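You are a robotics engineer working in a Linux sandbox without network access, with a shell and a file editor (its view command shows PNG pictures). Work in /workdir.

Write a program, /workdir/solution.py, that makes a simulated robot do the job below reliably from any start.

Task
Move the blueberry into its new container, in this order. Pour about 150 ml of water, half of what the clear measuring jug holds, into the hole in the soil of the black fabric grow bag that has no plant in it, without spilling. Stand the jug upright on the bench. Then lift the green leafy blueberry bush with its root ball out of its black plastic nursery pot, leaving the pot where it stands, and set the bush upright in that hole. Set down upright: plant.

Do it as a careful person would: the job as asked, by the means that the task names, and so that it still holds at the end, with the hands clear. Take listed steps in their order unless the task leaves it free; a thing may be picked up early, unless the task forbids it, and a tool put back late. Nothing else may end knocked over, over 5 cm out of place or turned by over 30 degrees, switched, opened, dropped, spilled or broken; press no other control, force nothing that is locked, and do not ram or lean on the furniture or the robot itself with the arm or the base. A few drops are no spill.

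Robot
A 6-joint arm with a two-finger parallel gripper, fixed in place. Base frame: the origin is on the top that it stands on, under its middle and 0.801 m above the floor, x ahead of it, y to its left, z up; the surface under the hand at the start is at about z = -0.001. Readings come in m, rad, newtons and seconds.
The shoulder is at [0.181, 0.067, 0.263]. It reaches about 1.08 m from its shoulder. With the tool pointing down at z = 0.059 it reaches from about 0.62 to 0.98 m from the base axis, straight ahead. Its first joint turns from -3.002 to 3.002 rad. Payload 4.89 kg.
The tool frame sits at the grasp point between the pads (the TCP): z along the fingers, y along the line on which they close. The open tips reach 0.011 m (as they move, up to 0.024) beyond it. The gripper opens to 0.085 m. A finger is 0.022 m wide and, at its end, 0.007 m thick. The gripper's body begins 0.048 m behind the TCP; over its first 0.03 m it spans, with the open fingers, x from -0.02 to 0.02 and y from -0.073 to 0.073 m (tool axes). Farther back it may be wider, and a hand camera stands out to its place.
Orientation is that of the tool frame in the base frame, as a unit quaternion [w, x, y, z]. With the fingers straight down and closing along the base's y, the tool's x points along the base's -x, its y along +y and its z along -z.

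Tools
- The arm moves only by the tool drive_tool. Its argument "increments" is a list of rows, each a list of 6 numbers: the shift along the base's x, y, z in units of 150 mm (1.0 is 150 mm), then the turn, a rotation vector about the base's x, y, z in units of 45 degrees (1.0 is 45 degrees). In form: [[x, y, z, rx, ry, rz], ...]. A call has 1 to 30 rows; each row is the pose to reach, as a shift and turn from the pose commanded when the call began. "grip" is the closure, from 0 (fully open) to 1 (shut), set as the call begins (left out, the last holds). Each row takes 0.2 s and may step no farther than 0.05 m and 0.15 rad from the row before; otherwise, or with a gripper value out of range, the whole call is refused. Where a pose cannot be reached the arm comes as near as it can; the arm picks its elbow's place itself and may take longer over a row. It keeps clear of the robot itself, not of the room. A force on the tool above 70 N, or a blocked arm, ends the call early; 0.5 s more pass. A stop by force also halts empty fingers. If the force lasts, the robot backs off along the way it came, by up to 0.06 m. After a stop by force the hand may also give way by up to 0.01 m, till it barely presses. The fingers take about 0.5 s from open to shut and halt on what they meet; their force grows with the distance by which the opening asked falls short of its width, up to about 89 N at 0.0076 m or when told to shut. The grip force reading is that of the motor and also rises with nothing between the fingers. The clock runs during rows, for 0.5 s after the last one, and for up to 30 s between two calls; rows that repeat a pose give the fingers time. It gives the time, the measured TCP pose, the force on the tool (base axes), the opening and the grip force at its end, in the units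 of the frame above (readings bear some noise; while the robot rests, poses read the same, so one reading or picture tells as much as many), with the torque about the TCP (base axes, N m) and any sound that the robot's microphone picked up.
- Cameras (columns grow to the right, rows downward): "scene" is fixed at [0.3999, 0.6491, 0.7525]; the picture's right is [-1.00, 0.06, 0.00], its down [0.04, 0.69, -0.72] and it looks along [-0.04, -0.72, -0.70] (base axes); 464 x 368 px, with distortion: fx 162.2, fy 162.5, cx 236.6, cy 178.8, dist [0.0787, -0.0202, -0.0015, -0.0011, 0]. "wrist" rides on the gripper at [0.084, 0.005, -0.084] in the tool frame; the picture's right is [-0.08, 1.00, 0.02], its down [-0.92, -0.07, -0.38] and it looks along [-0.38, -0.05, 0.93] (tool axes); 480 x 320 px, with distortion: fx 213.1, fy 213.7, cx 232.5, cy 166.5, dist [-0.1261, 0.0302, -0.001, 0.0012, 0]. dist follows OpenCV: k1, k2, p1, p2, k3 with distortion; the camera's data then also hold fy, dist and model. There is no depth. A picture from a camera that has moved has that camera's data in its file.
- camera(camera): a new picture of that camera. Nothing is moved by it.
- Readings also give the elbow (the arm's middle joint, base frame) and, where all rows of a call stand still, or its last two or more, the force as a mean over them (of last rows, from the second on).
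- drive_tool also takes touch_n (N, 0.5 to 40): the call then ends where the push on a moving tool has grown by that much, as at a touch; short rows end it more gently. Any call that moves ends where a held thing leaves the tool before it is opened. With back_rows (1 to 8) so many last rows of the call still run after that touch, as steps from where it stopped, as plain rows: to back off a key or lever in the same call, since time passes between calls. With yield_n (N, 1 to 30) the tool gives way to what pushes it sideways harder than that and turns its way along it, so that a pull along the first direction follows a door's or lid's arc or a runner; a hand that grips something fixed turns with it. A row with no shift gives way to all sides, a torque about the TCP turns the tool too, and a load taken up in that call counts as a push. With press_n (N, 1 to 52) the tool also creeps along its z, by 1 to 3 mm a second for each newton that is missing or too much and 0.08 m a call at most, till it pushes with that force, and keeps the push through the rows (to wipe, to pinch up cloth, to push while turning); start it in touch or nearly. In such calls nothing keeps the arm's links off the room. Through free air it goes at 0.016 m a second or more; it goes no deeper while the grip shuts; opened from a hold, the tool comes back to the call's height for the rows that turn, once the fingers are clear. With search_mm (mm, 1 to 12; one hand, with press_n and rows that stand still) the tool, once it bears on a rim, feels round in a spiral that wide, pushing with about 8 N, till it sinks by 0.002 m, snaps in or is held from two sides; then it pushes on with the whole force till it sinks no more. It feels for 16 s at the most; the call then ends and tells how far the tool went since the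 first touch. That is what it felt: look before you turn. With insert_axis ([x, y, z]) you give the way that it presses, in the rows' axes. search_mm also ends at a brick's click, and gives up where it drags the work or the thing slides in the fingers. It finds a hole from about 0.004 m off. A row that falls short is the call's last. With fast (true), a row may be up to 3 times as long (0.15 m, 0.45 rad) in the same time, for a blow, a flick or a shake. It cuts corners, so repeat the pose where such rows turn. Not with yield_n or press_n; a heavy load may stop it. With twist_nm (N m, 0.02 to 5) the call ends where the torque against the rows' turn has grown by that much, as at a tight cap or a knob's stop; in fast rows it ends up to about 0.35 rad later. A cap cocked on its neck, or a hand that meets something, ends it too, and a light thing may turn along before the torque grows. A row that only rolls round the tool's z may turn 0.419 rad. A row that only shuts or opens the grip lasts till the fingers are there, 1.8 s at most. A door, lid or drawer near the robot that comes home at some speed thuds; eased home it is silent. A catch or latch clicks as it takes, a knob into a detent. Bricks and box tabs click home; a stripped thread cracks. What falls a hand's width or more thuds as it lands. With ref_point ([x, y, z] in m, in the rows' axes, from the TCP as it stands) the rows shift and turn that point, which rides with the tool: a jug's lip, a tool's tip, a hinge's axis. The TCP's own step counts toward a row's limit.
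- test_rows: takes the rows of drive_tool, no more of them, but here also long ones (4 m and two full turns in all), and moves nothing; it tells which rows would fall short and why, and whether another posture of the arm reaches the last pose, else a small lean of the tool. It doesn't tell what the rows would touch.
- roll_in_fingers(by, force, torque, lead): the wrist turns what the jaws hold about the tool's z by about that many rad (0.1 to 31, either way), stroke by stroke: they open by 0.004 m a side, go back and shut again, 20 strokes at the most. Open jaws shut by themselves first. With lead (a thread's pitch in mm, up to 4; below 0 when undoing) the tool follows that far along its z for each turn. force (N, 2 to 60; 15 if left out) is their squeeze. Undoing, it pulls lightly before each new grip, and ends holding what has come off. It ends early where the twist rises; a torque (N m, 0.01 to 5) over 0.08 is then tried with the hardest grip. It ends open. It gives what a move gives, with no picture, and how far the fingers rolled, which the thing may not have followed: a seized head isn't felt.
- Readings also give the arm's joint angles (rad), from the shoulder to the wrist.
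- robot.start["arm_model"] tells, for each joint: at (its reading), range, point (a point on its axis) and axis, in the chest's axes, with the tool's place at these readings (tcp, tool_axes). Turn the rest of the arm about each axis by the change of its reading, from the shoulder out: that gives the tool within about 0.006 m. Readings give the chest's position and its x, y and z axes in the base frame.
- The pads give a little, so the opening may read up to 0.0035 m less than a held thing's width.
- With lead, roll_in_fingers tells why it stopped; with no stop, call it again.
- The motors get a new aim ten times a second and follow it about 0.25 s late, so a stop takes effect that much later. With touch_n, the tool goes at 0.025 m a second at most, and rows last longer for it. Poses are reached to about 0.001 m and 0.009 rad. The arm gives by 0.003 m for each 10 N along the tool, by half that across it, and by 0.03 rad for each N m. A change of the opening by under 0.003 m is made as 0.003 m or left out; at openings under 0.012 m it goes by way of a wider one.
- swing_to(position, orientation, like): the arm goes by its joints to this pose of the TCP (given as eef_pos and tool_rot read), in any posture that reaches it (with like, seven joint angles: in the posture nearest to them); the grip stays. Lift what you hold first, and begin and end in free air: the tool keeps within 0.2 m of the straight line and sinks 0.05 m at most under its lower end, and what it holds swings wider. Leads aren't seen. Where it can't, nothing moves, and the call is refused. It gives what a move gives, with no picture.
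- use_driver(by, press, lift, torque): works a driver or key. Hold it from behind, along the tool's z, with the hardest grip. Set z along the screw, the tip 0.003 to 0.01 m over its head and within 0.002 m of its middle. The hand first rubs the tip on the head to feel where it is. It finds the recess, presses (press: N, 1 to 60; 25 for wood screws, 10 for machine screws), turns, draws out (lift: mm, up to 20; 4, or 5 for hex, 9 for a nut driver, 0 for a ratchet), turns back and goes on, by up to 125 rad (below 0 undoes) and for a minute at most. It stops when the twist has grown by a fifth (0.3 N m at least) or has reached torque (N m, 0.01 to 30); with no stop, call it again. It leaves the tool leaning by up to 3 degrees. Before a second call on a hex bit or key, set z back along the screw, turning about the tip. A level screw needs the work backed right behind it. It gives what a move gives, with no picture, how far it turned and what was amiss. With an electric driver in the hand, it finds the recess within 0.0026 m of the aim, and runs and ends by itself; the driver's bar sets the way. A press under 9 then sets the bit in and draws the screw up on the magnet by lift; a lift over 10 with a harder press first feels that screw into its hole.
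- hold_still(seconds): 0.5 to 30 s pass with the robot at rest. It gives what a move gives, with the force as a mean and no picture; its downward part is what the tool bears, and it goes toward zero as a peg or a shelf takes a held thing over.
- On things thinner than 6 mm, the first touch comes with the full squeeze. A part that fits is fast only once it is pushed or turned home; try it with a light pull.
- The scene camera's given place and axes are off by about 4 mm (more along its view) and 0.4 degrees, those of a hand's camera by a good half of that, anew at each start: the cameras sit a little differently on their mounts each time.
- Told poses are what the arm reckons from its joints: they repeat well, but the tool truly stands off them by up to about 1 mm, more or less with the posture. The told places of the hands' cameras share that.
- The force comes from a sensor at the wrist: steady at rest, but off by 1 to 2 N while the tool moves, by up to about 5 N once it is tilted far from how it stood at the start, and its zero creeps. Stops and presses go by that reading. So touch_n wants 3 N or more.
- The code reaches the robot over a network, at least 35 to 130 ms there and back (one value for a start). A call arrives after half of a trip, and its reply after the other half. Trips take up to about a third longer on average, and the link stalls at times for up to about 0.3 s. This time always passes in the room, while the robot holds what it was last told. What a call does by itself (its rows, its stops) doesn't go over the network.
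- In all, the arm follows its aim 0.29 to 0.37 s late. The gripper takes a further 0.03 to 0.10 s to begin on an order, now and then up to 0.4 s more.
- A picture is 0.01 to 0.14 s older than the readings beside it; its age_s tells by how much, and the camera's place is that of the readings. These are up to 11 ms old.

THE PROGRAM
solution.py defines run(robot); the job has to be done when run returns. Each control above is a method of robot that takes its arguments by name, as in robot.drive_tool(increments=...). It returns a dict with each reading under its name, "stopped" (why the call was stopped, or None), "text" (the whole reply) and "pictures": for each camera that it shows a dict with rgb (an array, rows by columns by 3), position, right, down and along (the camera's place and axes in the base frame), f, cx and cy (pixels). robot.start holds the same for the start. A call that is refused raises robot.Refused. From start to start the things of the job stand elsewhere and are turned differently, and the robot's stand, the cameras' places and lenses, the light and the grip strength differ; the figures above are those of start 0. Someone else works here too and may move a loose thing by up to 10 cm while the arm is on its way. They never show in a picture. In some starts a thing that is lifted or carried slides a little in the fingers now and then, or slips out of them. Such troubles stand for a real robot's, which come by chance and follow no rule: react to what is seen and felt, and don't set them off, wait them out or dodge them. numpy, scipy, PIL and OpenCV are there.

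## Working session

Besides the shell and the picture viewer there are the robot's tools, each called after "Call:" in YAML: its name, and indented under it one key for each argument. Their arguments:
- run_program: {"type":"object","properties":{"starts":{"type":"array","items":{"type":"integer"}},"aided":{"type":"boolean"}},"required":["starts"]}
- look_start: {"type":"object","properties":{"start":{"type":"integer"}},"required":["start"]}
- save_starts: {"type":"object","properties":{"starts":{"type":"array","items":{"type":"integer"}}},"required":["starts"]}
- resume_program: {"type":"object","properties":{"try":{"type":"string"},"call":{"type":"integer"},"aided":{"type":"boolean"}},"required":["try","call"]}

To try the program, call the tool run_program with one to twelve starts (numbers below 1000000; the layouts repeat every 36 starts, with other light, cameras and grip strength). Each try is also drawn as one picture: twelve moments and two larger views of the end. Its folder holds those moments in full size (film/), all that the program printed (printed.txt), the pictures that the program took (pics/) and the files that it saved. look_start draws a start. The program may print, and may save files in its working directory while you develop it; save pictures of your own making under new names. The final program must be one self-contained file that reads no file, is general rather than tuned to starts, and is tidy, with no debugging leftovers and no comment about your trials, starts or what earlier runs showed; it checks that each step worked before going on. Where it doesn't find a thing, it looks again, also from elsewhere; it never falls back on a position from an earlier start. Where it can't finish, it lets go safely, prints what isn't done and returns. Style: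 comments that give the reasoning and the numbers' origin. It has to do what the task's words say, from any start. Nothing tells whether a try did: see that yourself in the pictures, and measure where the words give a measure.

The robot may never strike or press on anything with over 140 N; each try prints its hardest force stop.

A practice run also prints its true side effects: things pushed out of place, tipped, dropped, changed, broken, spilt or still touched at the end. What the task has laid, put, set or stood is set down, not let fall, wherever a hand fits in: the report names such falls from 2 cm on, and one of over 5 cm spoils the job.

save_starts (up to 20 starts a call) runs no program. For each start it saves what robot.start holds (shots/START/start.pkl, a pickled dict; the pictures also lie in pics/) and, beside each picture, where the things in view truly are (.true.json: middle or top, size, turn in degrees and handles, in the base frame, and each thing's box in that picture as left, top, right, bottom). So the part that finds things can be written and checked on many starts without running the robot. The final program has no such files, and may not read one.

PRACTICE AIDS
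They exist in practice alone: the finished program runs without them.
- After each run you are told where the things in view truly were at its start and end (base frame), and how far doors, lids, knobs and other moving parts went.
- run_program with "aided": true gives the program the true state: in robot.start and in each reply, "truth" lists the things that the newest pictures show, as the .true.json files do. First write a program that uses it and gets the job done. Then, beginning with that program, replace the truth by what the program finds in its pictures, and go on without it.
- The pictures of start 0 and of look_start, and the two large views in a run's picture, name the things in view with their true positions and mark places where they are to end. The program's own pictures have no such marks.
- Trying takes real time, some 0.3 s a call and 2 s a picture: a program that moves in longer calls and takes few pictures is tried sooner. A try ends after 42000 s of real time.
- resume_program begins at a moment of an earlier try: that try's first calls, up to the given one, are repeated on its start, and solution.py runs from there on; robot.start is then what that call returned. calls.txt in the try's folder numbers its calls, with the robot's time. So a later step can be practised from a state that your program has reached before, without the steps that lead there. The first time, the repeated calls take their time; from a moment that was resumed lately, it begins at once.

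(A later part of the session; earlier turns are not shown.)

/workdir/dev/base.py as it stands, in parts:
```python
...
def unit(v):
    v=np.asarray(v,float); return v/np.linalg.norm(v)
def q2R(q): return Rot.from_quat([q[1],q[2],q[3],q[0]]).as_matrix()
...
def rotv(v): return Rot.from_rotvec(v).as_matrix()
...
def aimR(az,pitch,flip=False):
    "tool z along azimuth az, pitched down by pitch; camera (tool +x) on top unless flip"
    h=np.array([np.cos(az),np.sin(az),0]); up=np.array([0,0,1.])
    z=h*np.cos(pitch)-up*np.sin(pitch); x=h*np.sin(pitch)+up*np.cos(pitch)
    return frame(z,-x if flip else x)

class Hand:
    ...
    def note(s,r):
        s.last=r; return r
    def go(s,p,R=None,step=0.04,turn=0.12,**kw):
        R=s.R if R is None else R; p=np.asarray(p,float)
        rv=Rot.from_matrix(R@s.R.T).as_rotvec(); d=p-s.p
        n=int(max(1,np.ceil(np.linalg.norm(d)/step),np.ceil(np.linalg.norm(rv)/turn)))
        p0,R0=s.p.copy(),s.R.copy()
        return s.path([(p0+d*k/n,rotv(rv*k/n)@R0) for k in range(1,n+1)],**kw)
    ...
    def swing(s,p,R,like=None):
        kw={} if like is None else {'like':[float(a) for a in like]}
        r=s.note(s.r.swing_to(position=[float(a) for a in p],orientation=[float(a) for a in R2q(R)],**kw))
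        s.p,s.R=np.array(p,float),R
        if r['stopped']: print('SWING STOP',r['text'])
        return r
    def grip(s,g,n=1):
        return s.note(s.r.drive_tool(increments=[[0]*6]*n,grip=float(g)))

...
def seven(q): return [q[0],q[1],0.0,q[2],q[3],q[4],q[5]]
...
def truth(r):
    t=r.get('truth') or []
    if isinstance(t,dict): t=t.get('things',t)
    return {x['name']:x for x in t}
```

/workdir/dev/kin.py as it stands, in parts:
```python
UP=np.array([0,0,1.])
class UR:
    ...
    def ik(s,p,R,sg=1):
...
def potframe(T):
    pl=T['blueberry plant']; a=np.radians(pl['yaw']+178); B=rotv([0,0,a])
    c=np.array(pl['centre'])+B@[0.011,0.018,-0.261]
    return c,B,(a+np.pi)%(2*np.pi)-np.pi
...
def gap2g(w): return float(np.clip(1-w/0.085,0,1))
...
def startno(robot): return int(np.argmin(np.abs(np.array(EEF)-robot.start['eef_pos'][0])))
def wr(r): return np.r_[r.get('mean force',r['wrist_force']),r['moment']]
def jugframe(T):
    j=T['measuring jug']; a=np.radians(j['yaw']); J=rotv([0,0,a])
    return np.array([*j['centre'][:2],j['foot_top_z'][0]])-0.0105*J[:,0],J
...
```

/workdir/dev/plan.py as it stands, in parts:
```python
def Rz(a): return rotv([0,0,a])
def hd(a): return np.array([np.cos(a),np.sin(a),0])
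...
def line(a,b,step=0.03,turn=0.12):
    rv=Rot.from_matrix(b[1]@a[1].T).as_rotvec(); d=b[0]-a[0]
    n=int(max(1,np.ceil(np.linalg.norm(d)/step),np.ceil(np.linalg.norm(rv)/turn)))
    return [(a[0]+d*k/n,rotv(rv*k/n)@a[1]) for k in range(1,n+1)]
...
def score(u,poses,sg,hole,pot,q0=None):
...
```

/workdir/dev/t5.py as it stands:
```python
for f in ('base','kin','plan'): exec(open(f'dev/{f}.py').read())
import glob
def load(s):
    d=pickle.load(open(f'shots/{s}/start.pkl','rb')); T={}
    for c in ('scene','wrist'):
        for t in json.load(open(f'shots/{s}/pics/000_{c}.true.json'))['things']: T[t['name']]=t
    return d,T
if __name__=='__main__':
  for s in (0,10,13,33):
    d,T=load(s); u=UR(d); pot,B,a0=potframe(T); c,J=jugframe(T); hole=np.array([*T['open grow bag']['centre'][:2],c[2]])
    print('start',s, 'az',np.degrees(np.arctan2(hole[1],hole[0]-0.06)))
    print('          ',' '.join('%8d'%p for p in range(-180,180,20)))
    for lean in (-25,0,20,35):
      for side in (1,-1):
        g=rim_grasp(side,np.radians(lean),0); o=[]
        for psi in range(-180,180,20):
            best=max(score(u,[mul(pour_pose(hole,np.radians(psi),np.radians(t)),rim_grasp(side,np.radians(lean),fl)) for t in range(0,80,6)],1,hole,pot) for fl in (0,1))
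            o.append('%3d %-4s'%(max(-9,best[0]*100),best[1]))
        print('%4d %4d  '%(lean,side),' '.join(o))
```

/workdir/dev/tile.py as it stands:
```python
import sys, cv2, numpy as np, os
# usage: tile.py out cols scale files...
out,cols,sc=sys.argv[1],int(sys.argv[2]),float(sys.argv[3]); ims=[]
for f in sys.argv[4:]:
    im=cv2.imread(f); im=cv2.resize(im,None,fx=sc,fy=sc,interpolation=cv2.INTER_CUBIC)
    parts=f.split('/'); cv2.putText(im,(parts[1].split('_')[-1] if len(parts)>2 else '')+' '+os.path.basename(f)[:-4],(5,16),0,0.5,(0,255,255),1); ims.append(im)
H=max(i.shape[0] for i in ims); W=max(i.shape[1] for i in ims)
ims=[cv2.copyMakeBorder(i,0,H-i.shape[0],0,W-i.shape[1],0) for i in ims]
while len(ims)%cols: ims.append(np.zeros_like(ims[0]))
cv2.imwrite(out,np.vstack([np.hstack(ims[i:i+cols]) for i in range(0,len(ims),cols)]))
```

```bash
cd /workdir && for d in $(ls -d runs/* | tail -6); do echo == $d; cat $d/log.txt; done
```

```text
== runs/013_start0
lean 20 sq 0.002 short 0.000 gap 0.0064 F 21: [0 0 0] [ 0  0 -1] [-1  0 -1] [0 0 0] [-8  2 -2] [-7  1 -3] [-7  0 -3] 0.006
20 no
lean 0 sq 1 short 0.000 gap 0.0048 F 86: [0 0 0] [0 0 0] [ 0  1 -1] [ 0  0 -1] [ 0  0 -1] [0 0 0] [ 0  1 -1] 0.0037
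lean 30 sq 0.002 short 0.000 gap 0.0085 F 22: [0 0 0] [-1  1  0] [-1  0  0] [-1  0  0] [-21  -4  -3] [-21  -5  -3] [-21  -5  -3] 0.0053
lean 30 sq 1 short 0.000 gap 0.0085 F 89: [-1  0  1] [0 0 0] [ 0  0 -1] [1 0 0] [0 0 0] [0 0 0] [0 1 0] 0.0085
== runs/013_start1
lean 20 sq 0.002 short 0.000 gap 0.0062 F 23: [-1 -1  0] [ 0 -1  0] [0 0 0] [0 0 0] [-8  1 -2] [-10   2  -4] [-10   2  -5] 0.0055
lean 20 sq 1 short 0.000 gap 0.0062 F 69: [0 0 0] [ -4   4 -12] [ -4   2 -13] [ -4   3 -13] [ -8   3 -15] [ -8   3 -14] [ -8   3 -14] 0.0055
lean 0 sq 1 short 0.000 gap 0.0047 F 67: [-1  0  0] [0 0 0] [0 0 0] [0 0 0] [-1  1  0] [-1  0  0] [-1  0  0] 0.0047
lean 30 sq 0.002 short 0.000 gap 0.0086 F 22: [-1  0  0] [0 0 0] [-1  0  0] [-1  0 -1] [-1  0  0] [-2  0 -1] [-26   1 -44] 0.0082
lean 30 sq 1 short 0.000 gap 0.0086 F 68: [0 0 0] [0 0 0] [-1 -1  0] [-4 -1 -1] [-4 -1 -1] [-8 -1 -3] [-7  0 -2] 0.0066
== runs/013_start2
lean 20 sq 0.002 short 0.000 gap 0.0065 F 26: [0 0 1] [ -4   3 -13] [ -4   3 -12] [ -4   3 -13] [ -4   3 -12] [ -4   3 -13] [ -4   3 -13] 0.0057
lean 20 sq 1 short 0.000 gap 0.0067 F 78: [-5  3 -7] [-5  3 -8] [-4  2 -8] [-5  3 -8] [-4  2 -8] [-4  3 -8] [-5  3 -8] 0.0057
lean 0 sq 1 short 0.000 gap 0.0049 F 77: [0 1 0] [-1  1  0] [0 1 0] [0 0 1] [-1  0  0] [-1  0  0] [-1 -2 -1] 0.0032
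lean 30 sq 0.002 short 0.000 gap 0.0084 F 26: [0 1 0] [ 0  0 -1] [1 0 0] [0 0 0] [0 0 0] [ 0  0 -1] [ 0  0 -1] 0.0084
lean 30 sq 1 short 0.000 gap 0.0084 F 79: [ 0  0 -1] [ 1  0 -1] [ 1  1 -1] [0 0 0] [0 1 0] [1 1 0] [0 0 0] 0.0084
== runs/013_start26
lean 20 sq 0.002 short 0.000 gap 0.0065 F 20: [ 0 -1  0] [-1 -1  1] [-1  0  0] [0 0 0] [ 0 -1  1] [-1  0  0] [-1 -1  1] 0.0065
lean 20 sq 1 short 0.000 gap 0.0065 F 33: [  1   6 -15] [-4 -3 -8] [-5 -3 -9] [-4 -3 -9] [-5 -3 -9] [ -9  -2 -11] [ -8  -2 -11] 0.0057
lean 0 sq 1 short 0.000 gap 0.0049 F 31: [0 0 0] [0 0 0] [0 0 0] [0 1 0] [0 0 0] [ 0  0 -1] [0 0 0] 0.0049
lean 30 sq 0.002 short 0.000 gap 0.0084 F 20: [0 0 0] [ 1  0 -1] [ 1  0 -1] [-4 -1 -3] [-3 -1 -3] [-20  -5  -9] [-19  -4  -9] 0.0057
lean 30 sq 1 short 0.000 gap 0.0084 F 33: [ 0  0 -1] [0 0 0] [0 0 0] [0 0 0] [0 1 0] [ 0  0 -1] [0 0 0] 0.0084
== runs/013_start28
lean 20 sq 0.002 short 0.000 gap 0.0064 F 26: [-1  0  1] [-1  1  0] [-1  1  0] [-1  0  0] [-1  0  1] [-1  0  0] [-6  0 -2] 0.006
lean 20 sq 1 short 0.000 gap 0.0064 F 81: [0 0 1] [0 0 1] [-1  0  1] [-1  0  1] [-1  0  1] [0 0 0] [0 0 0] 0.0068
lean 0 sq 1 short 0.000 gap 0.0048 F 78: [0 0 0] [-1  0  0] [0 0 0] [0 0 0] [-1  0  0] [-1  0  0] [-1  1 -1] 0.004
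30 no
30 no
== runs/013_start7
lean 20 sq 0.002 short 0.000 gap 0.0068 F 21: [0 0 1] [-1  0  0] [0 0 1] [-5 -2 -2] [-6 -1 -2] [-10  -2  -4] [-10  -2  -4] 0.0051
lean 20 sq 1 short 0.000 gap 0.0068 F 89: [ 0 -1  0] [0 0 1] [0 0 1] [-1  0  1] [-1  0  0] [0 0 0] [0 1 0] 0.0068
lean 0 sq 1 short 0.000 gap 0.0048 F 86: [0 0 0] [0 0 0] [0 0 0] [0 0 0] [-1  0  0] [-1  1  0] [0 1 0] 0.0044
lean 30 sq 0.002 short 0.000 gap 0.0085 F 22: [0 0 1] [0 0 0] [1 1 1] [0 0 0] [0 0 1] [-3  1  0] [-4  1 -1] 0.0075
lean 30 sq 1 short 0.000 gap 0.0085 F 89: [0 1 0] [0 1 1] [-5  1 -1] [-5  1 -1] [-5  1  0] [-5  1  0] [-6  1 -1] 0.0075
```

```bash
cd /workdir && cat > dev/t7.py <<'E'
__name__='x'; exec(open('dev/t5.py').read())
print('   ',' '.join('%8d'%p for p in range(-140,41,15)))
for s in (0,10,12,13,14,16,17,19,33):
    d,T=load(s); u=UR(d); pot,B,a0=potframe(T); c,J=jugframe(T); hole=np.array([*T['open grow bag']['centre'][:2],c[2]])
    ah=np.arctan2(hole[1],hole[0]-0.06); o=[]
    for a in range(-140,41,15):
        az=ah+np.radians(a); dd=hd(az); g=hole-0.047*dd+UP*0.445
        P=line((g+0.06*dd+UP*0.25,aimR(az,0.2)),(g+0.06*dd,aimR(az,0.2)))+line((g+0.06*dd,aimR(az,0.2)),(g,aimR(az,0.03)))+line((g,aimR(az,0.03)),(g-0.16*dd,aimR(az,0.03)))
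        b=score(u,P,-1,hole,hole+10*(pot-hole)); o.append('%3d %-4s'%(max(-9,b[0]*100),b[1]))
    print('%3d'%s,' '.join(o))
print('   ',' '.join('%8d'%p for p in range(-90,41,10)))
for s in (0,10,12,13,14,16,17,19,33):
    d,T=load(s); u=UR(d); pot,B,a0=potframe(T); c,J=jugframe(T); hole=np.array([*T['open grow bag']['centre'][:2],c[2]]); o=[]
    for a in range(-90,41,10):
        az=a0+np.radians(a); dd=hd(az); g=pot-0.047*dd+UP*0.405
        P=line((g,aimR(az,0.03)),(g-0.2*dd,aimR(az,0.03)))
        b=score(u,P,-1,hole,hole+10*(pot-hole)); o.append('%3d %-4s'%(max(-9,b[0]*100),b[1]))
    print('%3d'%s,' '.join(o),round(np.degrees(np.arctan2(pot[1],pot[0]-0.06)-a0)))
E
python3 dev/t7.py
```

```text
        -140     -125     -110      -95      -80      -65      -50      -35      -20       -5       10       25       40
  0  -9 ik    -9 ik    -9 ik    -9 ik    -9 ik    -9 ik    -9 ik    -9 ik    -9 ik    -9 ik    -9 jump  -9 ik    -9 ik  
 10  -9 ik    -9 ik    -9 ik    -9 ik    -9 ik    -9 ik    -9 ik    -5 q5     6 q3b   -9 ik    -9 jump  -9 jump  -9 ik  
 12  -9 ik    -9 ik    -9 ik    -9 ik    -9 ik    -9 ik    -9 ik    -6 q5     6 q3b   -9 ik    -9 jump  -9 jump  -9 ik  
 13  -9 ik    -9 ik    -9 ik    -9 ik    -9 ik    -9 ik    -9 ik    -4 q5     6 q3b   -9 ik    -9 ik    -9 jump  -9 ik  
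 14  -9 ik    -9 ik    -9 ik    -9 ik    -9 ik    -9 ik    -9 ik    -9 ik    -9 ik    -9 ik    -9 ik    -9 ik    -9 ik  
 16  -9 ik    -9 ik    -9 ik    -9 ik    -9 ik    -9 ik    -9 ik    -9 ik    -9 ik    -9 ik    -9 ik    -9 ik    -9 ik  
 17  -9 ik    -9 ik    -9 ik    -9 ik    -9 ik    -9 ik    -9 ik    -9 ik    -9 ik    -9 ik    -9 jump  -9 ik    -9 ik  
 19  -9 ik    -9 ik    -9 ik    -9 ik    -9 ik    -9 ik    -9 ik    -9 ik     4 q5    -9 ik    -9 ik    -9 ik    -9 ik  
 33  -9 ik    -9 ik    -9 ik    -9 ik    -9 ik    -9 ik    -9 ik    -9 ik    -9 ik    -9 ik    -9 ik    -9 ik    -9 ik  
         -90      -80      -70      -60      -50      -40      -30      -20      -10        0       10       20       30       40
  0  -9 ik    -5 q5     0 q5     5 q5    11 q3b    8 q3b    8 q3b    6 q5s    0 far   -2 q5s   -9 ik    -9 jump  -9 ik    -9 ik   -32
 10  -9 ik    -5 q5    -1 q5     4 q5    10 q5    10 far   10 far    8 far    0 far    0 far   -2 q5s   -9 ik    -9 ik    -9 ik   -28
 12  -9 ik    -6 q5    -1 q5     3 q5    10 q5    10 far   10 far    9 far    0 far    0 far   -2 q5s   -9 jump  -9 far   -9 ik   -28
 13  -9 ik    -4 q5     0 q5     6 q5    10 far   10 far   10 far    8 far    0 far    0 far   -3 q5s   -9 jump  -9 far   -9 ik   -32
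 14  -9 ik    -5 q5     0 q5     4 q5    10 bag    9 q3b    9 q3b    8 q5s    0 far   -1 q5s   -9 ik    -9 jump  -9 ik    -9 ik   -31
 16  -9 ik    -5 q5     0 q5     5 q5    10 q3b    8 q3b    8 q3b    6 q5s    0 far   -3 q5s   -9 ik    -9 jump  -9 ik    -9 ik   -32
 17  -9 ik    -6 q5    -2 q5     3 q5     9 q5    10 far    9 q3b    8 far    0 far    0 q5s   -9 jump  -9 jump  -9 far   -9 ik   -28
 19  -9 ik    -4 q5     0 q5     6 q5    10 far   10 q3b   10 q3b    7 q5s    0 far   -2 q5s   -9 jump  -9 jump  -9 ik    -9 ik   -33
 33  -9 ik    -6 q5    -1 q5     4 q5    10 far    8 q3b    7 q3b    7 q5s    0 far   -2 q5s   -9 jump  -9 jump  -9 ik    -9 ik   -30
```

```bash
cd /workdir && cat > dev/t7.py <<'E'
__name__='x'; exec(open('dev/t5.py').read())
A=range(-50,-9,4)
print('   ',' '.join('%8d'%p for p in A))
for s in (0,10,12,14,16,17,19,29,32,33):
  d,T=load(s); u=UR(d); pot,B,a0=potframe(T); c,J=jugframe(T); hole=np.array([*T['open grow bag']['centre'][:2],c[2]])
  for mode in (0,1):
    ah=np.arctan2(hole[1],hole[0]-0.06); o=[]
    for a in A:
        az=ah+np.radians(a); dd=hd(az); g=hole-0.047*dd+UP*0.445
        P=line((g+0.06*dd+UP*0.25,aimR(az,0.2)),(g+0.06*dd,aimR(az,0.2)))+line((g+0.06*dd,aimR(az,0.2)),(g,aimR(az,0.03)))
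        if mode: P+=line((g,aimR(az,0.03)),(g-0.15*dd,aimR(az,0.75)),0.015)
        b=score(u,P,-1,hole,hole+10*(pot-hole)); o.append('%3d %-4s'%(max(-9,b[0]*100),b[1]))
    print('%3d'%s,' '.join(o),'%.3f'%np.hypot(hole[1],hole[0]-0.06))
E
python3 dev/t7.py
```

```text
         -50      -46      -42      -38      -34      -30      -26      -22      -18      -14      -10
  0  -4 q5    -2 q5     0 q5     2 q5     5 q5     7 q3b    6 q3b    6 q3b    5 q3b   -9 ik    -9 ik   0.391
  0  -9 ik    -9 ik    -9 ik    -9 ik     1 rng    2 rng    4 rng    4 rng   -9 ik    -9 ik    -9 ik   0.391
 10  -2 q5     0 q5     1 q5     3 q5     6 q5     9 q5     9 q3b    8 q3b    7 q3b    7 q3b    7 q3b  0.476
 10  -9 ik    -1 q5     0 q5     2 q5     4 q5     7 rng    8 rng    8 q3b    7 q3b    5 rng   -9 ik   0.476
 12  -2 q5     0 q5     1 q5     3 q5     6 q5     9 q5     8 q3b    7 q3b    7 q3b    6 q3b    6 q3b  0.452
 12  -9 ik    -9 ik     0 q5     2 q5     4 q5     5 rng    6 rng    7 rng    6 rng   -9 ik    -9 ik   0.452
 14  -3 q5    -1 q5     0 q5     2 q5     5 q5     7 q3b    7 q3b    6 q3b    6 q3b    5 q3b   -9 ik   0.412
 14  -9 ik    -9 ik    -9 ik     0 q5     3 rng    4 rng    5 rng    5 rng   -9 ik    -9 ik    -9 ik   0.412
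 16  -4 q5    -2 q5     0 q5     2 q5     5 q5     7 q3b    6 q3b    6 q3b   -9 ik    -9 ik    -9 ik   0.386
 16  -9 ik    -9 ik    -9 ik    -9 ik     1 rng    2 rng    3 rng    4 rng   -9 ik    -9 ik    -9 ik   0.386
 17  -3 q5    -1 q5     0 q5     2 q5     5 q5     7 q3b    7 q3b    6 q3b    5 q3b   -9 ik    -9 ik   0.403
 17  -9 ik    -9 ik    -9 ik     0 q5     2 rng    3 rng    5 rng    5 rng   -9 ik    -9 ik    -9 ik   0.403
 19  -3 q5    -1 q5     0 q5     3 q5     5 q5     8 q3b    7 q3b    7 q3b    6 q3b    6 q3b    6 q3b  0.428
 19  -9 ik    -9 ik    -9 ik     1 q5     3 rng    4 rng    5 rng    6 rng   -9 ik    -9 ik    -9 ik   0.428
 29  -4 q5    -2 q5     0 q5     2 q5     5 q5     7 q3b    6 q3b    6 q3b   -9 ik    -9 ik    -9 ik   0.384
 29  -9 ik    -9 ik    -9 ik    -9 ik     0 rng    2 rng    3 rng   -9 ik    -9 ik    -9 ik    -9 ik   0.384
 32  -4 q5    -2 q5     0 q5     2 q5     5 q5     7 q3b    6 q3b    6 q3b   -9 ik    -9 ik    -9 ik   0.384
 32  -9 ik    -9 ik    -9 ik    -9 ik     1 rng    2 rng    4 rng   -9 ik    -9 ik    -9 ik    -9 ik   0.384
 33  -4 q5    -2 q5     0 q5     2 q5     5 q5     7 q3b    6 q3b    6 q3b   -9 ik    -9 ik    -9 ik   0.381
 33  -9 ik    -9 ik    -9 ik    -9 ik     0 rng    2 rng    3 rng   -9 ik    -9 ik    -9 ik    -9 ik   0.381
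```

```bash
cd /workdir && cat > dev/ex11.py <<'E'
def run(robot):
    np.set_printoptions(precision=3,suppress=True,linewidth=250)
    T=truth(robot.start); h=Hand(robot); u=UR(robot.start); f=open('log.txt','w'); sn=startno(robot)
    pot,B,a0=potframe(T); c,J=jugframe(T); hole=np.array([*T['open grow bag']['centre'][:2],c[2]])
    g=pot+B@[-0.047,0.013,0.403]; d=unit((pot-g)*[1,1,0]); az=np.arctan2(d[1],d[0]); r0=np.linalg.norm((pot-g)[:2]); R=aimR(az,0.03)
    t=g-0.005*d
    R0=aimR(-0.3,0.17); p=np.array([0.55,-0.15,0.58])
    h.go([h.p[0],h.p[1],0.58]); h.go([0.5,0.02,0.58])
    h.swing(p,R0,seven(u.ik(p,R0,-1)))
    h.go(t-0.14*d+[0,0,0.1],aimR(az,0.4)); T0=truth(robot.camera(camera='wrist')); h.go(t-0.12*d,R,grip=gap2g(0.02)); h.note(robot.hold_still(seconds=1)); w0=wr(h.last)
    def s(n):
        r=h.last; T=truth(r); o=''
        for k in ('blueberry plant','black nursery pot'):
            if k in T and k in T0: o+=' | %s %d t%d'%(np.round(1000*(np.array(T[k]['centre'])-T0[k]['centre'])),T[k]['yaw'],T[k]['tilt'])
        w=wr(r)-w0; Rt=q2R(r['tool_rot']); dd=unit(Rt[:,2]*[1,1,0]); l=np.cross(UP,dd)
        print(n,'F %.1f %.1f %.1f M %.2f %.2f'%(w[:3]@dd,w[:3]@l,w[2],w[3:]@dd,w[3:]@l),r['finger_gap'],r['gripper_force'],o,file=f,flush=True)
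    h.go(t,touch_n=3.5,step=0.02); s('in %.3f'%((t-h.p)@d))
    h.grip({0:gap2g(0.0005),7:gap2g(0.0002),5:gap2g(0.001)}.get(sn,1),3); s('shut')
    th=np.arctan(r0/0.276); piv=pot+0.08*d; l=np.cross(UP,d)
    tl=lambda k,piv,l,t,R:(piv+rotv(l*th*k)@(t-piv),rotv(l*th*k)@R)
    for k in (0.25,0.5,0.75,1):
        p,Rr=tl(k,piv,l,t,R); h.go(p+UP*0.02*k,Rr,step=0.006); s('tilt')
    for dz in (0.02,0.04,0.08,0.12):
        h.go(h.p+[0,0,dz],step=0.01); s('lift')
    robot.camera(camera='wrist'); robot.camera(camera='scene')
    if h.last['finger_gap']<0.001: return
    az2=np.arctan2(hole[1],hole[0]-0.06)-np.radians(28); d2=hd(az2); l2=np.cross(UP,d2)
    t2=hole-(r0+0.005)*d2+UP*(0.403+0.038); R2=aimR(az2,0.03); piv2=hole+0.08*d2+UP*0.038
    p,Rr=tl(1,piv2,l2,t2,R2)
    h.go([p[0],p[1],h.p[2]],Rr,step=0.012,turn=0.03); h.note(robot.hold_still(seconds=2)); s('over'); robot.camera(camera='scene')
    h.go(p+UP*0.14,step=0.012); s('low')
    for k in range(6):
        h.go(h.p-UP*0.025,step=0.008,touch_n=10); s('low %.3f'%(h.p-p)[2])
        if h.last['stopped']: break
    dz=h.p-p
    for k in (0.75,0.5,0.25,0):
        p,Rr=tl(k,piv2,l2,t2,R2); h.go(p+dz,Rr,step=0.006); s('right')
    h.go(h.p-UP*0.003); s('down')
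    h.grip(gap2g(0.02),3); s('open')
    h.go(h.p-0.07*d2,aimR(az2,0.2),step=0.01); s('back')
    O=np.array([0.06,0,0]); h.go(O+Rz(0.5)@(h.p-O)*[1.1,1.1,1],aimR(az2+0.5,0.2),step=0.015); s('away'); robot.camera(camera='wrist')
E
cat dev/base.py dev/kin.py dev/plan.py dev/ex11.py > solution.py
```

```text
(no output)
```

Call:
run_program:
  starts: [0,7,31,2,32]
  aided: true

```text
start 0: the program ran to its end; ended at 75 s after 39 calls; force stops 0; side effects: blueberry broken; picture: runs/014_start0/film.png
truly, at the start (base frame, m): measuring jug middle [0.791, 0.129, 0.072], turned 176.0 degrees; open grow bag middle [0.355, -0.256, 0.076], turned -178.0 degrees; potting bench top [0.127, -0.35, -0.001], turned -178.0 degrees; blueberry plant middle [0.692, -0.417, 0.26], turned -178.0 degrees; planting hole top [0.355, -0.255, 0.04], turned -178.0 degrees; grow bag rim middle [0.354, -0.256, 0.193]
truly, at the end (base frame, m): measuring jug middle [0.791, 0.129, 0.072], turned 176.0 degrees; open grow bag middle [0.353, -0.254, 0.076], turned -177.0 degrees; potting bench top [0.127, -0.35, -0.001], turned -178.0 degrees; blueberry plant middle [0.326, -0.253, 0.3], turned 125.0 degrees; grow bag rim middle [0.352, -0.254, 0.192]

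start 7: the program ran to its end; ended at 71 s after 39 calls; force stops 0; side effects: blueberry broken; picture: runs/014_start7/film.png
truly, at the start (base frame, m): measuring jug middle [0.836, 0.006, 0.07], turned -177.0 degrees; open grow bag middle [0.391, -0.273, 0.074], turned -174.0 degrees; blueberry plant middle [0.738, -0.41, 0.258], turned -174.0 degrees; planting hole top [0.391, -0.272, 0.038], turned -174.0 degrees; grow bag rim middle [0.39, -0.273, 0.191]
truly, at the end (base frame, m): measuring jug middle [0.836, 0.006, 0.07], turned -177.0 degrees; open grow bag middle [0.391, -0.274, 0.074], turned -174.0 degrees; potting bench top [0.17, -0.383, -0.003], turned -174.0 degrees; blueberry plant middle [0.362, -0.271, 0.298], turned 128.0 degrees; grow bag rim middle [0.39, -0.274, 0.19]
STOP None 0.0231 [0.7644, -0.3942, 0.6741] [-0.864, 0.806, 0.0, 0.024, -1.004, -0.929, -0.169] [-4.9, -2.1, -23.8] ['out of reach, approached as far as the arm can: row 11 (row 11: joint 3 at its end (1 is at the shoulder); short by 0.011 m and 0.0 rad)']

start 31: the program ran to its end; ended at 69 s after 39 calls; force stops 0; side effects: none; picture: runs/014_start31/film.png
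truly, at the start (base frame, m): measuring jug middle [0.614, 0.045, 0.072], turned -124.0 degrees; open grow bag middle [0.363, -0.267, 0.076], turned 179.0 degrees; potting bench top [0.129, -0.347, -0.001], turned 179.0 degrees; blueberry plant middle [0.689, -0.45, 0.259], turned 179.0 degrees; grow bag rim middle [0.362, -0.267, 0.192]
truly, at the end (base frame, m): measuring jug middle [0.614, 0.045, 0.072], turned -124.0 degrees; open grow bag middle [0.363, -0.266, 0.076], turned 179.0 degrees; potting bench top [0.129, -0.347, -0.001], turned 179.0 degrees; blueberry plant middle [0.333, -0.27, 0.299], turned 119.0 degrees; grow bag rim middle [0.362, -0.266, 0.192]

start 2: the program ran to its end; ended at 71 s after 39 calls; force stops 0; side effects: blueberry broken; picture: runs/014_start2/film.png
truly, at the start (base frame, m): measuring jug middle [0.706, 0.03, 0.067], turned 156.0 degrees; open grow bag middle [0.411, -0.313, 0.072], turned 178.0 degrees; potting bench top [0.176, -0.388, -0.005], turned 178.0 degrees; blueberry plant middle [0.733, -0.501, 0.255], turned 178.0 degrees
truly, at the end (base frame, m): measuring jug middle [0.706, 0.03, 0.067], turned 156.0 degrees; open grow bag middle [0.409, -0.314, 0.072], turned 177.0 degrees; potting bench top [0.176, -0.388, -0.005], turned 178.0 degrees; blueberry plant middle [0.383, -0.309, 0.295], turned 121.0 degrees; grow bag rim middle [0.408, -0.313, 0.187]
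STOP None 0.0687 [0.7623, -0.4901, 0.6254] [-0.923, 0.888, 0.0, 0.023, -0.897, -1.002, -0.12] [0.9, -0.6, -16.4] ['out of reach, approached as far as the arm can: row 6 (row 6: joint 3 at its end (1 is at the shoulder); short by 0.01 m and 0.0 rad)']

start 32: the program ran to its end; ended at 78 s after 38 calls; force stops 0; side effects: none; picture: runs/014_start32/film.png
truly, at the start (base frame, m): measuring jug middle [0.943, -0.045, 0.068], turned -5.0 degrees; open grow bag middle [0.372, -0.224, 0.072], turned -175.0 degrees; potting bench top [0.149, -0.33, -0.005], turned -175.0 degrees; blueberry plant middle [0.716, -0.368, 0.255], turned -175.0 degrees; planting hole top [0.371, -0.224, 0.036], turned -175.0 degrees; grow bag rim middle [0.371, -0.224, 0.188]
truly, at the end (base frame, m): measuring jug middle [0.943, -0.045, 0.068], turned -5.0 degrees; open grow bag middle [0.372, -0.225, 0.072], turned -175.0 degrees; blueberry plant middle [0.345, -0.226, 0.295], turned 132.0 degrees; grow bag rim middle [0.371, -0.225, 0.188]
```

```bash
cd /workdir && for d in $(ls -d runs/* | tail -5); do echo == $d; cat $d/log.txt | tr -s ' ' | sed 's/\.\([] ]\)/\1/g'; done
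```

```text
== runs/014_start0
in 0.000 F -0.5 -0.6 -0.3 M -0.00 -0.07 0.0205 0.1 | [ 0 1 -1] -178 t0
shut F -0.8 0.4 0.1 M 0.20 -0.21 0.0037 84.6 | [ 0 0 -1] -178 t0
tilt F 0.1 0.5 -19.4 M 0.25 0.09 0.0032 84.3 | [10 -3 3] -177 t3
tilt F -0.2 -0.2 -23.4 M 0.03 0.38 0.0028 84.0 | [22 -7 15] -178 t5
tilt F -0.2 -0.7 -22.7 M 0.10 0.27 0.0028 83.7 | [ 32 -11 23] -178 t8
tilt F -2.8 -0.3 -23.1 M -0.01 0.68 0.0028 83.6 | [ 41 -13 29] -178 t11
lift F 3.3 -0.9 -23.8 M 0.05 -1.03 0.0028 83.9 | [ 49 -15 51] -177 t9
lift F 2.2 -0.8 -23.5 M 0.08 -1.08 0.0028 84.0 | [ 45 -15 91] -177 t10
lift F 2.9 -0.9 -25.1 M 0.13 -1.22 0.0028 83.8 | [ 44 -15 171] -177 t11
lift F 2.9 -0.7 -24.7 M 0.28 -0.84 0.0028 83.9 | [ 43 -14 290] -178 t11
over F -0.4 1.1 -23.1 M 0.27 -0.89 0.0028 84.0 | [-343 117 284] 127 t11
low F -0.3 0.8 -24.5 M 0.24 -0.25 0.0028 83.6 | [-345 122 181] 127 t12
low 0.115 F 3.0 1.4 -22.3 M 0.34 -0.83 0.0028 83.4 | [-343 116 157] 127 t10
low 0.090 F -1.2 1.1 -22.1 M 0.37 0.45 0.0028 84.0 | [-344 118 131] 126 t11
low 0.065 F -2.6 1.5 -22.9 M 0.38 0.80 0.0028 83.6 | [-346 124 105] 126 t13
low 0.040 F 0.9 1.1 -23.9 M 0.20 -0.29 0.0028 83.9 | [-345 121 82] 126 t12
low 0.015 F 2.7 1.2 -23.3 M 0.28 -0.81 0.0028 84.0 | [-344 115 57] 126 t10
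low 0.006 F -0.3 1.1 -15.6 M 0.41 -0.30 0.0028 83.4 | [-343 117 48] 126 t10
right F 0.8 1.1 -10.1 M 0.36 -0.61 0.0028 84.0 | [-349 129 46] 125 t8
right F -0.2 0.9 -3.7 M 0.36 -0.54 0.0028 83.2 | [-352 140 44] 125 t6
right F -0.9 1.3 2.7 M 0.39 -0.51 0.0028 83.6 | [-356 150 41] 125 t3
right F -0.6 1.2 8.5 M 0.37 -0.34 0.0028 83.8 | [-360 160 40] 125 t1
down F -2.0 1.2 15.6 M 0.29 -0.34 0.0028 83.7 | [-360 161 39] 125 t1
open F -0.0 1.6 -0.3 M 0.35 0.22 0.02 0.2 | [-365 163 40] 125 t2
back F 0.5 1.3 -0.6 M 0.32 0.09 0.02 0.1 | [-366 164 40] 125 t2
away F 0.1 0.3 -0.4 M 0.18 -0.04 0.02 0.1 | [-366 164 40] 125 t2
== runs/014_start2
in 0.000 F -1.6 0.1 0.1 M -0.02 -0.03 0.0197 0.0 | [0 1 0] 178 t0
shut F -1.2 1.4 0.4 M 0.14 0.07 0.0035 74.6 | [0 0 0] 178 t0
tilt F -1.3 0.7 -20.7 M 0.19 0.11 0.0032 74.1 | [10 -4 4] 178 t3
tilt F -1.7 0.4 -22.6 M 0.07 0.45 0.0032 74.7 | [ 21 -10 17] 178 t5
tilt F -1.6 0.0 -22.9 M 0.07 0.26 0.0032 73.8 | [ 33 -13 24] 178 t8
tilt F -0.8 -0.2 -23.9 M 0.02 0.02 0.0032 74.3 | [ 44 -18 32] 178 t10
lift F -0.8 -0.2 -23.5 M 0.03 -0.01 0.0032 74.0 | [ 43 -18 52] 178 t10
lift F 1.3 0.0 -24.8 M 0.08 -0.86 0.0032 74.1 | [ 47 -18 92] 178 t9
lift F 0.7 0.2 -26.1 M 0.13 -1.07 0.0032 74.2 | [ 47 -20 170] 178 t9
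lift F -0.9 0.1 -24.2 M 0.22 -0.43 0.0032 74.5 | [ 45 -17 217] 177 t10
over F -1.1 -0.6 -26.8 M 0.82 -0.20 0.0032 73.8 | [-332 148 216] 125 t12
low F -2.3 -0.2 -25.5 M 1.01 0.18 0.0032 74.0 | [-332 145 183] 125 t11
low 0.115 F -4.1 -0.2 -27.8 M 0.94 0.39 0.0032 74.3 | [-333 150 157] 124 t13
low 0.090 F -2.5 -0.1 -27.0 M 0.82 -0.35 0.0032 74.0 | [-333 149 134] 124 t12
low 0.065 F 1.5 -0.3 -26.8 M 0.87 -0.98 0.0032 73.7 | [-332 144 110] 123 t11
low 0.040 F 1.3 -1.4 -26.0 M 0.91 -0.83 0.0032 74.1 | [-331 142 85] 123 t10
low 0.015 F -2.4 0.1 -25.9 M 0.91 0.16 0.0032 73.8 | [-332 145 59] 122 t11
low 0.004 F -1.3 -0.8 -19.0 M 0.88 -0.37 0.0032 73.6 | [-332 144 48] 122 t10
right F -0.6 -0.5 -14.8 M 0.68 -0.98 0.0032 74.1 | [-335 157 46] 122 t8
right F -0.2 -1.3 -11.6 M 0.71 -0.94 0.0032 74.3 | [-340 168 44] 122 t6
right F -1.6 -0.7 -5.9 M 0.69 -0.81 0.0032 74.7 | [-343 178 42] 122 t3
right F -1.0 -0.5 1.2 M 0.69 -0.81 0.0032 74.2 | [-347 188 40] 122 t1
down F -2.3 -0.4 8.3 M 0.62 -0.79 0.0032 74.1 | [-347 188 40] 122 t1
open F -1.3 -0.4 -4.0 M 0.86 -0.20 0.02 0.2 | [-350 193 40] 122 t1
back F -0.3 -0.7 -4.7 M 0.86 -0.28 0.02 0.0 | [-350 192 40] 121 t1
away F -1.3 -0.8 -2.4 M 0.44 -0.32 0.02 0.2 | [-350 192 40] 121 t1
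== runs/014_start31
in 0.000 F -0.3 0.3 0.0 M 0.01 -0.03 0.0205 0.1 | [0 1 0] 179 t0
shut F -0.6 1.1 -0.2 M 0.22 -0.03 0.0035 62.7 | [-1 0 0] 179 t0
tilt F 0.4 0.8 -19.8 M 0.14 0.27 0.0033 62.7 | [10 -3 4] 179 t3
tilt F -0.8 0.6 -22.6 M 0.02 0.72 0.0033 62.1 | [20 -7 15] 179 t6
tilt F -1.0 0.1 -22.4 M 0.10 0.54 0.0033 62.2 | [ 29 -12 23] 179 t8
tilt F -0.8 -0.2 -23.3 M -0.13 0.35 0.0033 62.3 | [ 42 -16 30] 179 t10
lift F 2.7 -0.2 -22.4 M 0.04 -0.57 0.0033 62.8 | [ 47 -17 51] 179 t9
lift F 3.8 -0.5 -22.9 M 0.09 -1.02 0.0033 62.9 | [ 46 -17 91] 179 t9
lift F -0.2 0.3 -22.4 M -0.02 0.34 0.0033 62.6 | [ 47 -16 170] 179 t9
lift F 3.2 -0.2 -22.6 M 0.10 -0.53 0.0033 62.2 | [ 49 -18 293] 179 t9
over F 1.2 1.4 -23.2 M -0.19 -0.69 0.0033 62.0 | [-333 141 290] 127 t11
low F 0.7 1.3 -24.1 M -0.11 -0.06 0.0033 62.4 | [-334 144 189] 127 t12
low 0.115 F 3.5 1.5 -24.1 M -0.16 -0.86 0.0033 62.7 | [-334 140 164] 126 t11
low 0.090 F 4.7 0.8 -23.1 M -0.11 -0.96 0.0033 62.5 | [-332 136 140] 126 t10
low 0.065 F 3.5 1.3 -22.7 M -0.00 -0.32 0.0033 62.4 | [-332 137 114] 126 t10
low 0.040 F -0.3 1.6 -21.9 M 0.05 0.65 0.0033 62.4 | [-334 140 88] 126 t11
low 0.015 F -2.4 1.5 -22.6 M 0.03 0.91 0.0033 62.4 | [-336 145 63] 125 t12
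low -0.002 F 1.2 1.0 -16.2 M 0.01 -0.38 0.0033 62.2 | [-333 138 48] 125 t10
right F 2.6 1.0 -9.4 M -0.07 -0.90 0.0033 62.8 | [-338 151 46] 125 t8
right F 1.4 0.6 -4.0 M -0.13 -0.89 0.0033 62.5 | [-342 162 44] 124 t6
right F 1.5 0.2 -0.6 M -0.14 -1.06 0.0033 62.1 | [-346 173 42] 124 t3
right F 1.3 0.5 6.0 M -0.22 -0.88 0.0033 62.2 | [-350 183 40] 124 t1
down F -0.5 0.5 13.9 M -0.28 -0.83 0.0033 62.6 | [-350 183 40] 124 t1
open F 0.9 0.8 -2.6 M -0.05 -0.20 0.02 0.5 | [-353 183 41] 124 t1
back F 4.6 1.7 4.7 M -0.11 -0.20 0.02 0.1 | [-368 217 42] 119 t6
away F 1.6 -0.2 -0.1 M 0.04 0.02 0.02 0.1 | [-356 180 40] 119 t1
== runs/014_start32
in 0.000 F -0.2 -0.1 -0.0 M 0.00 0.03 0.0204 0.0 | [0 0 0] -175 t0
shut F 0.1 0.3 -0.2 M 0.17 -0.02 0.0036 13.5 | [0 0 0] -175 t0
tilt F -0.4 0.0 -15.7 M 0.16 -0.05 0.0036 13.7 | [12 -2 4] -174 t3
tilt F -0.3 0.2 -15.9 M 0.15 -0.08 0.0033 13.6 | [22 -5 6] -174 t5
tilt F -1.0 0.8 -14.7 M 0.24 -0.18 0.0033 13.4 | [33 -7 9] -174 t7
tilt F -1.5 0.9 -15.5 M 0.18 -0.09 0.0033 13.4 | [ 44 -10 11] -174 t9
lift F -0.1 0.8 -23.3 M 0.09 -0.13 0.0033 13.0 | [ 40 -10 20] -175 t10
lift F -0.1 0.9 -22.8 M 0.09 -0.08 0.0033 13.0 | [ 40 -10 62] -175 t10
lift F 0.2 0.7 -23.5 M 0.05 -0.12 0.0033 13.3 | [ 39 -10 142] -175 t10
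lift F -0.3 0.9 -23.0 M 0.07 0.02 0.0033 13.2 | [ 39 -10 263] -176 t10
over F -0.5 1.1 -22.5 M 0.24 0.18 0.0033 13.4 | [-348 104 263] 133 t10
low F -1.2 0.7 -22.2 M 0.24 0.27 0.0033 12.7 | [-349 105 162] 133 t11
low 0.115 F -1.4 1.1 -22.2 M 0.28 0.28 0.0033 13.1 | [-348 105 137] 133 t11
low 0.090 F -0.9 1.2 -22.0 M 0.23 0.26 0.0033 14.0 | [-349 105 112] 133 t11
low 0.065 F -1.1 1.1 -22.1 M 0.23 0.19 0.0033 13.6 | [-348 105 87] 133 t11
low 0.040 F -1.4 1.1 -22.3 M 0.23 0.18 0.0033 12.7 | [-348 106 62] 133 t11
low 0.027 F -1.5 0.9 -14.9 M 0.25 0.11 0.0033 13.2 | [-348 104 48] 133 t10
right F -0.6 0.9 -12.3 M 0.25 0.10 0.0033 13.3 | [-353 113 47] 133 t8
right F -1.0 1.1 -6.9 M 0.39 0.03 0.0033 13.2 | [-357 122 44] 132 t5
right F -1.7 0.4 2.4 M 0.32 0.04 0.0033 13.0 | [-362 132 42] 132 t3
right F -1.7 0.2 9.3 M 0.35 0.28 0.0033 12.6 | [-367 141 40] 132 t1
down F -1.7 0.5 13.9 M 0.33 0.36 0.0033 13.6 | [-367 141 40] 132 t1
open F -0.0 1.2 0.7 M 0.28 0.26 0.0201 0.2 | [-370 141 40] 132 t1
back F -0.7 1.3 -0.0 M 0.26 0.22 0.0201 0.1 | [-371 142 40] 132 t1
away F -0.0 0.8 -0.1 M 0.16 0.10 0.0201 0.1 | [-371 142 40] 132 t1
== runs/014_start7
in 0.000 F -0.4 -0.5 0.8 M -0.01 0.16 0.0201 0.1 | [0 0 0] -174 t0
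shut F -0.7 -0.4 0.7 M 0.33 -0.61 0.0037 84.6 | [0 0 0] -174 t0
tilt F -0.3 0.3 -18.4 M 0.22 0.24 0.0031 83.9 | [11 -3 4] -174 t3
tilt F -3.1 -0.5 -21.4 M 0.02 1.35 0.0027 83.8 | [19 -5 14] -174 t7
tilt F 2.8 -0.3 -22.2 M -0.03 -0.27 0.0027 84.0 | [41 -9 24] -173 t6
tilt F 2.6 -0.3 -23.4 M 0.34 -1.01 0.0027 84.0 | [ 48 -11 31] -173 t10
lift F 1.2 -0.1 -20.1 M 0.08 -0.43 0.0027 84.0 | [ 53 -12 50] -173 t8
lift F 5.4 -0.1 -23.2 M 0.16 -1.39 0.0027 84.0 | [ 51 -12 91] -173 t9
lift F -2.6 -0.2 -21.3 M -0.15 0.97 0.0027 83.8 | [ 49 -11 169] -173 t10
lift F -2.2 -0.3 -23.2 M -0.19 0.91 0.0027 83.7 | [ 46 -12 262] -173 t9
over F -0.5 -0.3 -19.8 M -0.07 0.32 0.0027 83.3 | [-349 89 262] 131 t10
low F -4.7 0.4 -16.0 M 0.05 1.77 0.0027 83.9 | [-352 97 182] 130 t12
low 0.115 F -2.9 -0.5 -20.0 M -0.16 0.79 0.0027 83.9 | [-353 101 157] 130 t14
low 0.090 F 3.5 -0.2 -20.5 M -0.26 -0.82 0.0027 83.8 | [-350 92 134] 129 t11
low 0.065 F 2.2 0.0 -19.5 M -0.19 -0.24 0.0027 83.9 | [-350 88 109] 129 t9
low 0.040 F -4.0 0.0 -18.5 M 0.03 1.37 0.0027 84.3 | [-352 94 82] 129 t11
low 0.015 F 0.2 0.1 -20.6 M -0.20 -0.01 0.0027 83.5 | [-353 98 58] 129 t13
low 0.006 F 0.1 -0.6 -12.5 M -0.17 0.08 0.0027 84.1 | [-351 92 48] 128 t10
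right F 1.0 -0.1 -6.7 M 0.04 -0.66 0.0027 84.5 | [-357 106 46] 128 t9
right F 0.2 -0.2 1.3 M -0.04 -0.74 0.0027 83.1 | [-361 116 44] 128 t6
right F 0.5 -0.1 4.7 M -0.08 -0.78 0.0027 83.7 | [-366 126 42] 128 t4
right F 0.2 -1.4 11.8 M -0.17 -0.60 0.0027 84.0 | [-369 137 40] 128 t1
down F -1.3 -1.7 18.7 M -0.22 -0.64 0.0027 83.7 | [-369 137 40] 128 t1
open F -0.2 -0.7 2.1 M -0.20 0.38 0.0201 0.1 | [-375 139 40] 128 t2
back F -0.2 -0.2 2.6 M -0.10 0.39 0.0201 0.0 | [-376 139 40] 128 t2
away F -1.0 0.0 1.7 M -0.01 0.22 0.0201 0.1 | [-376 139 40] 128 t2
```

```bash
cd /workdir && cat > dev/ex12.py <<'E'
def run(robot):
    np.set_printoptions(precision=3,suppress=True,linewidth=250)
    T=truth(robot.start); h=Hand(robot); u=UR(robot.start); f=open('log.txt','w'); sn=startno(robot)
    pot,B,a0=potframe(T)
    g=pot+B@[-0.047,0.013,0.403]; d=unit((pot-g)*[1,1,0]); az=np.arctan2(d[1],d[0]); R=aimR(az,-0.12)
    t=g-0.005*d
    R0=aimR(-0.3,0.17); p=np.array([0.55,-0.15,0.58])
    h.go([h.p[0],h.p[1],0.58]); h.go([0.5,0.02,0.58])
    for w in (0.003,0.0025,0.002,0.0017,0.0015,0.0012,0.001,0.0008,0.0005,0):
        h.grip(gap2g(0.02)); h.grip(gap2g(w),3); print('empty',w,h.last['finger_gap'],h.last['gripper_force'],file=f)
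    h.swing(p,R0,seven(u.ik(p,R0,-1)))
    h.go(t-0.14*d+[0,0,0.05],aimR(az,0.1)); h.go(t-0.12*R[:,2],R,grip=gap2g(0.02)); robot.camera(camera='wrist')
    h.go(t-0.06*R[:,2]); robot.camera(camera='wrist')
    h.go(t,touch_n=3.5,step=0.02); print('in',(t-h.p)@d,h.last['wrist_force'],file=f); robot.camera(camera='wrist'); robot.camera(camera='scene')
    for w in {0:(0.003,0.0025,0.002),7:(0.0015,),2:(0.001,)}[sn]:
        h.grip(gap2g(w),3); print(w,h.last['finger_gap'],h.last['gripper_force'],file=f); robot.hold_still(seconds=3); robot.camera(camera='wrist'); h.grip(gap2g(0.02))
    h.go(t-0.15*R[:,2])
E
cat dev/base.py dev/kin.py dev/plan.py dev/ex12.py > solution.py
```

```text
(no output)
```

Call:
run_program:
  starts: [0,7,2]
  aided: true

```text
start 0: the program ran to its end; ended at 66 s after 44 calls; force stops 0; side effects: none; picture: runs/015_start0/film.png
truly, at the start (base frame, m): measuring jug middle [0.791, 0.129, 0.072], turned 176.0 degrees; open grow bag middle [0.355, -0.256, 0.076], turned -178.0 degrees; potting bench top [0.127, -0.35, -0.001], turned -178.0 degrees; blueberry plant middle [0.692, -0.417, 0.26], turned -178.0 degrees; planting hole top [0.355, -0.255, 0.04], turned -178.0 degrees; grow bag rim middle [0.354, -0.256, 0.193]
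truly, at the end (base frame, m): measuring jug middle [0.791, 0.129, 0.072], turned 176.0 degrees; open grow bag middle [0.355, -0.256, 0.076], turned -178.0 degrees; blueberry plant middle [0.692, -0.417, 0.259], turned -178.0 degrees; grow bag rim middle [0.354, -0.256, 0.193]; black nursery pot middle [0.703, -0.4, 0.092], turned -125.0 degrees; planted grow bag middle [0.502, -0.648, 0.163], turned -178.0 degrees

start 7: the program ran to its end; ended at 49 s after 36 calls; force stops 0; side effects: none; picture: runs/015_start7/film.png
truly, at the start (base frame, m): measuring jug middle [0.836, 0.006, 0.07], turned -177.0 degrees; open grow bag middle [0.391, -0.273, 0.074], turned -174.0 degrees; blueberry plant middle [0.738, -0.41, 0.258], turned -174.0 degrees; planting hole top [0.391, -0.272, 0.038], turned -174.0 degrees; grow bag rim middle [0.39, -0.273, 0.191]
truly, at the end (base frame, m): measuring jug middle [0.836, 0.006, 0.07], turned -177.0 degrees; open grow bag middle [0.391, -0.273, 0.074], turned -174.0 degrees; potting bench top [0.17, -0.383, -0.003], turned -174.0 degrees; blueberry plant middle [0.738, -0.41, 0.258], turned -174.0 degrees; grow bag rim middle [0.39, -0.273, 0.191]; black nursery pot middle [0.748, -0.392, 0.091], turned -122.0 degrees; planted grow bag middle [0.565, -0.653, 0.161], turned -174.0 degrees

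start 2: the program ran to its end; ended at 49 s after 36 calls; force stops 0; side effects: none; picture: runs/015_start2/film.png
truly, at the start (base frame, m): measuring jug middle [0.706, 0.03, 0.067], turned 156.0 degrees; open grow bag middle [0.411, -0.313, 0.072], turned 178.0 degrees; potting bench top [0.176, -0.388, -0.005], turned 178.0 degrees; blueberry plant middle [0.733, -0.501, 0.255], turned 178.0 degrees
truly, at the end (base frame, m): measuring jug middle [0.706, 0.03, 0.067], turned 156.0 degrees; open grow bag middle [0.411, -0.313, 0.072], turned 178.0 degrees; blueberry plant middle [0.733, -0.501, 0.255], turned 178.0 degrees; grow bag rim middle [0.41, -0.312, 0.188]; black nursery pot middle [0.746, -0.484, 0.088], turned -130.0 degrees; planted grow bag middle [0.525, -0.715, 0.159], turned 178.0 degrees
```

```bash
cd /workdir && for d in $(ls -d runs/* | tail -3); do echo == $d; cat $d/log.txt | tr '\n' ';'; echo; done; python3 dev/tile.py dev/a.png 3 1.3 $(ls runs/015_start0/pics/*wrist.png | sed -n 2,4p) $(ls runs/015_start7/pics/*wrist.png | sed -n 2,4p) $(ls runs/015_start2/pics/*wrist.png | sed -n 2,4p)
```

```text
== runs/015_start0
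empty 0.003 0.0028 0.1;empty 0.0025 0.0016 0.1;empty 0.002 0.0012 0.0;empty 0.0017 0.0021 0.1;empty 0.0015 0.0 70.8;empty 0.0012 0.0 70.8;empty 0.001 0.0 69.7;empty 0.0008 0.0 71.1;empty 0.0005 0.0 70.7;empty 0 0.0 70.7;in 0.0 [-0.6, 0.5, 3.4];0.003 0.0037 26.1;0.0025 0.0037 84.1;0.002 0.0037 84.8;
== runs/015_start2
empty 0.003 0.0035 0.0;empty 0.0025 0.0027 0.0;empty 0.002 0.0019 0.2;empty 0.0017 0.0019 0.1;empty 0.0015 0.0 62.8;empty 0.0012 0.0 63.6;empty 0.001 0.0 63.1;empty 0.0008 0.0 62.9;empty 0.0005 0.0 63.1;empty 0 0.0 63.2;in 0.0 [0.7, -0.4, 8.2];0.001 0.0035 43.8;
== runs/015_start7
empty 0.003 0.0024 0.0;empty 0.0025 0.0027 0.0;empty 0.002 0.0017 0.0;empty 0.0017 0.0014 0.5;empty 0.0015 0.0 66.8;empty 0.0012 0.0 69.9;empty 0.001 0.0 70.9;empty 0.0008 0.0 70.6;empty 0.0005 0.0 70.7;empty 0 0.0 70.8;in 0.0 [-3.4, -2.7, -0.7];0.0015 0.0037 84.1;
```

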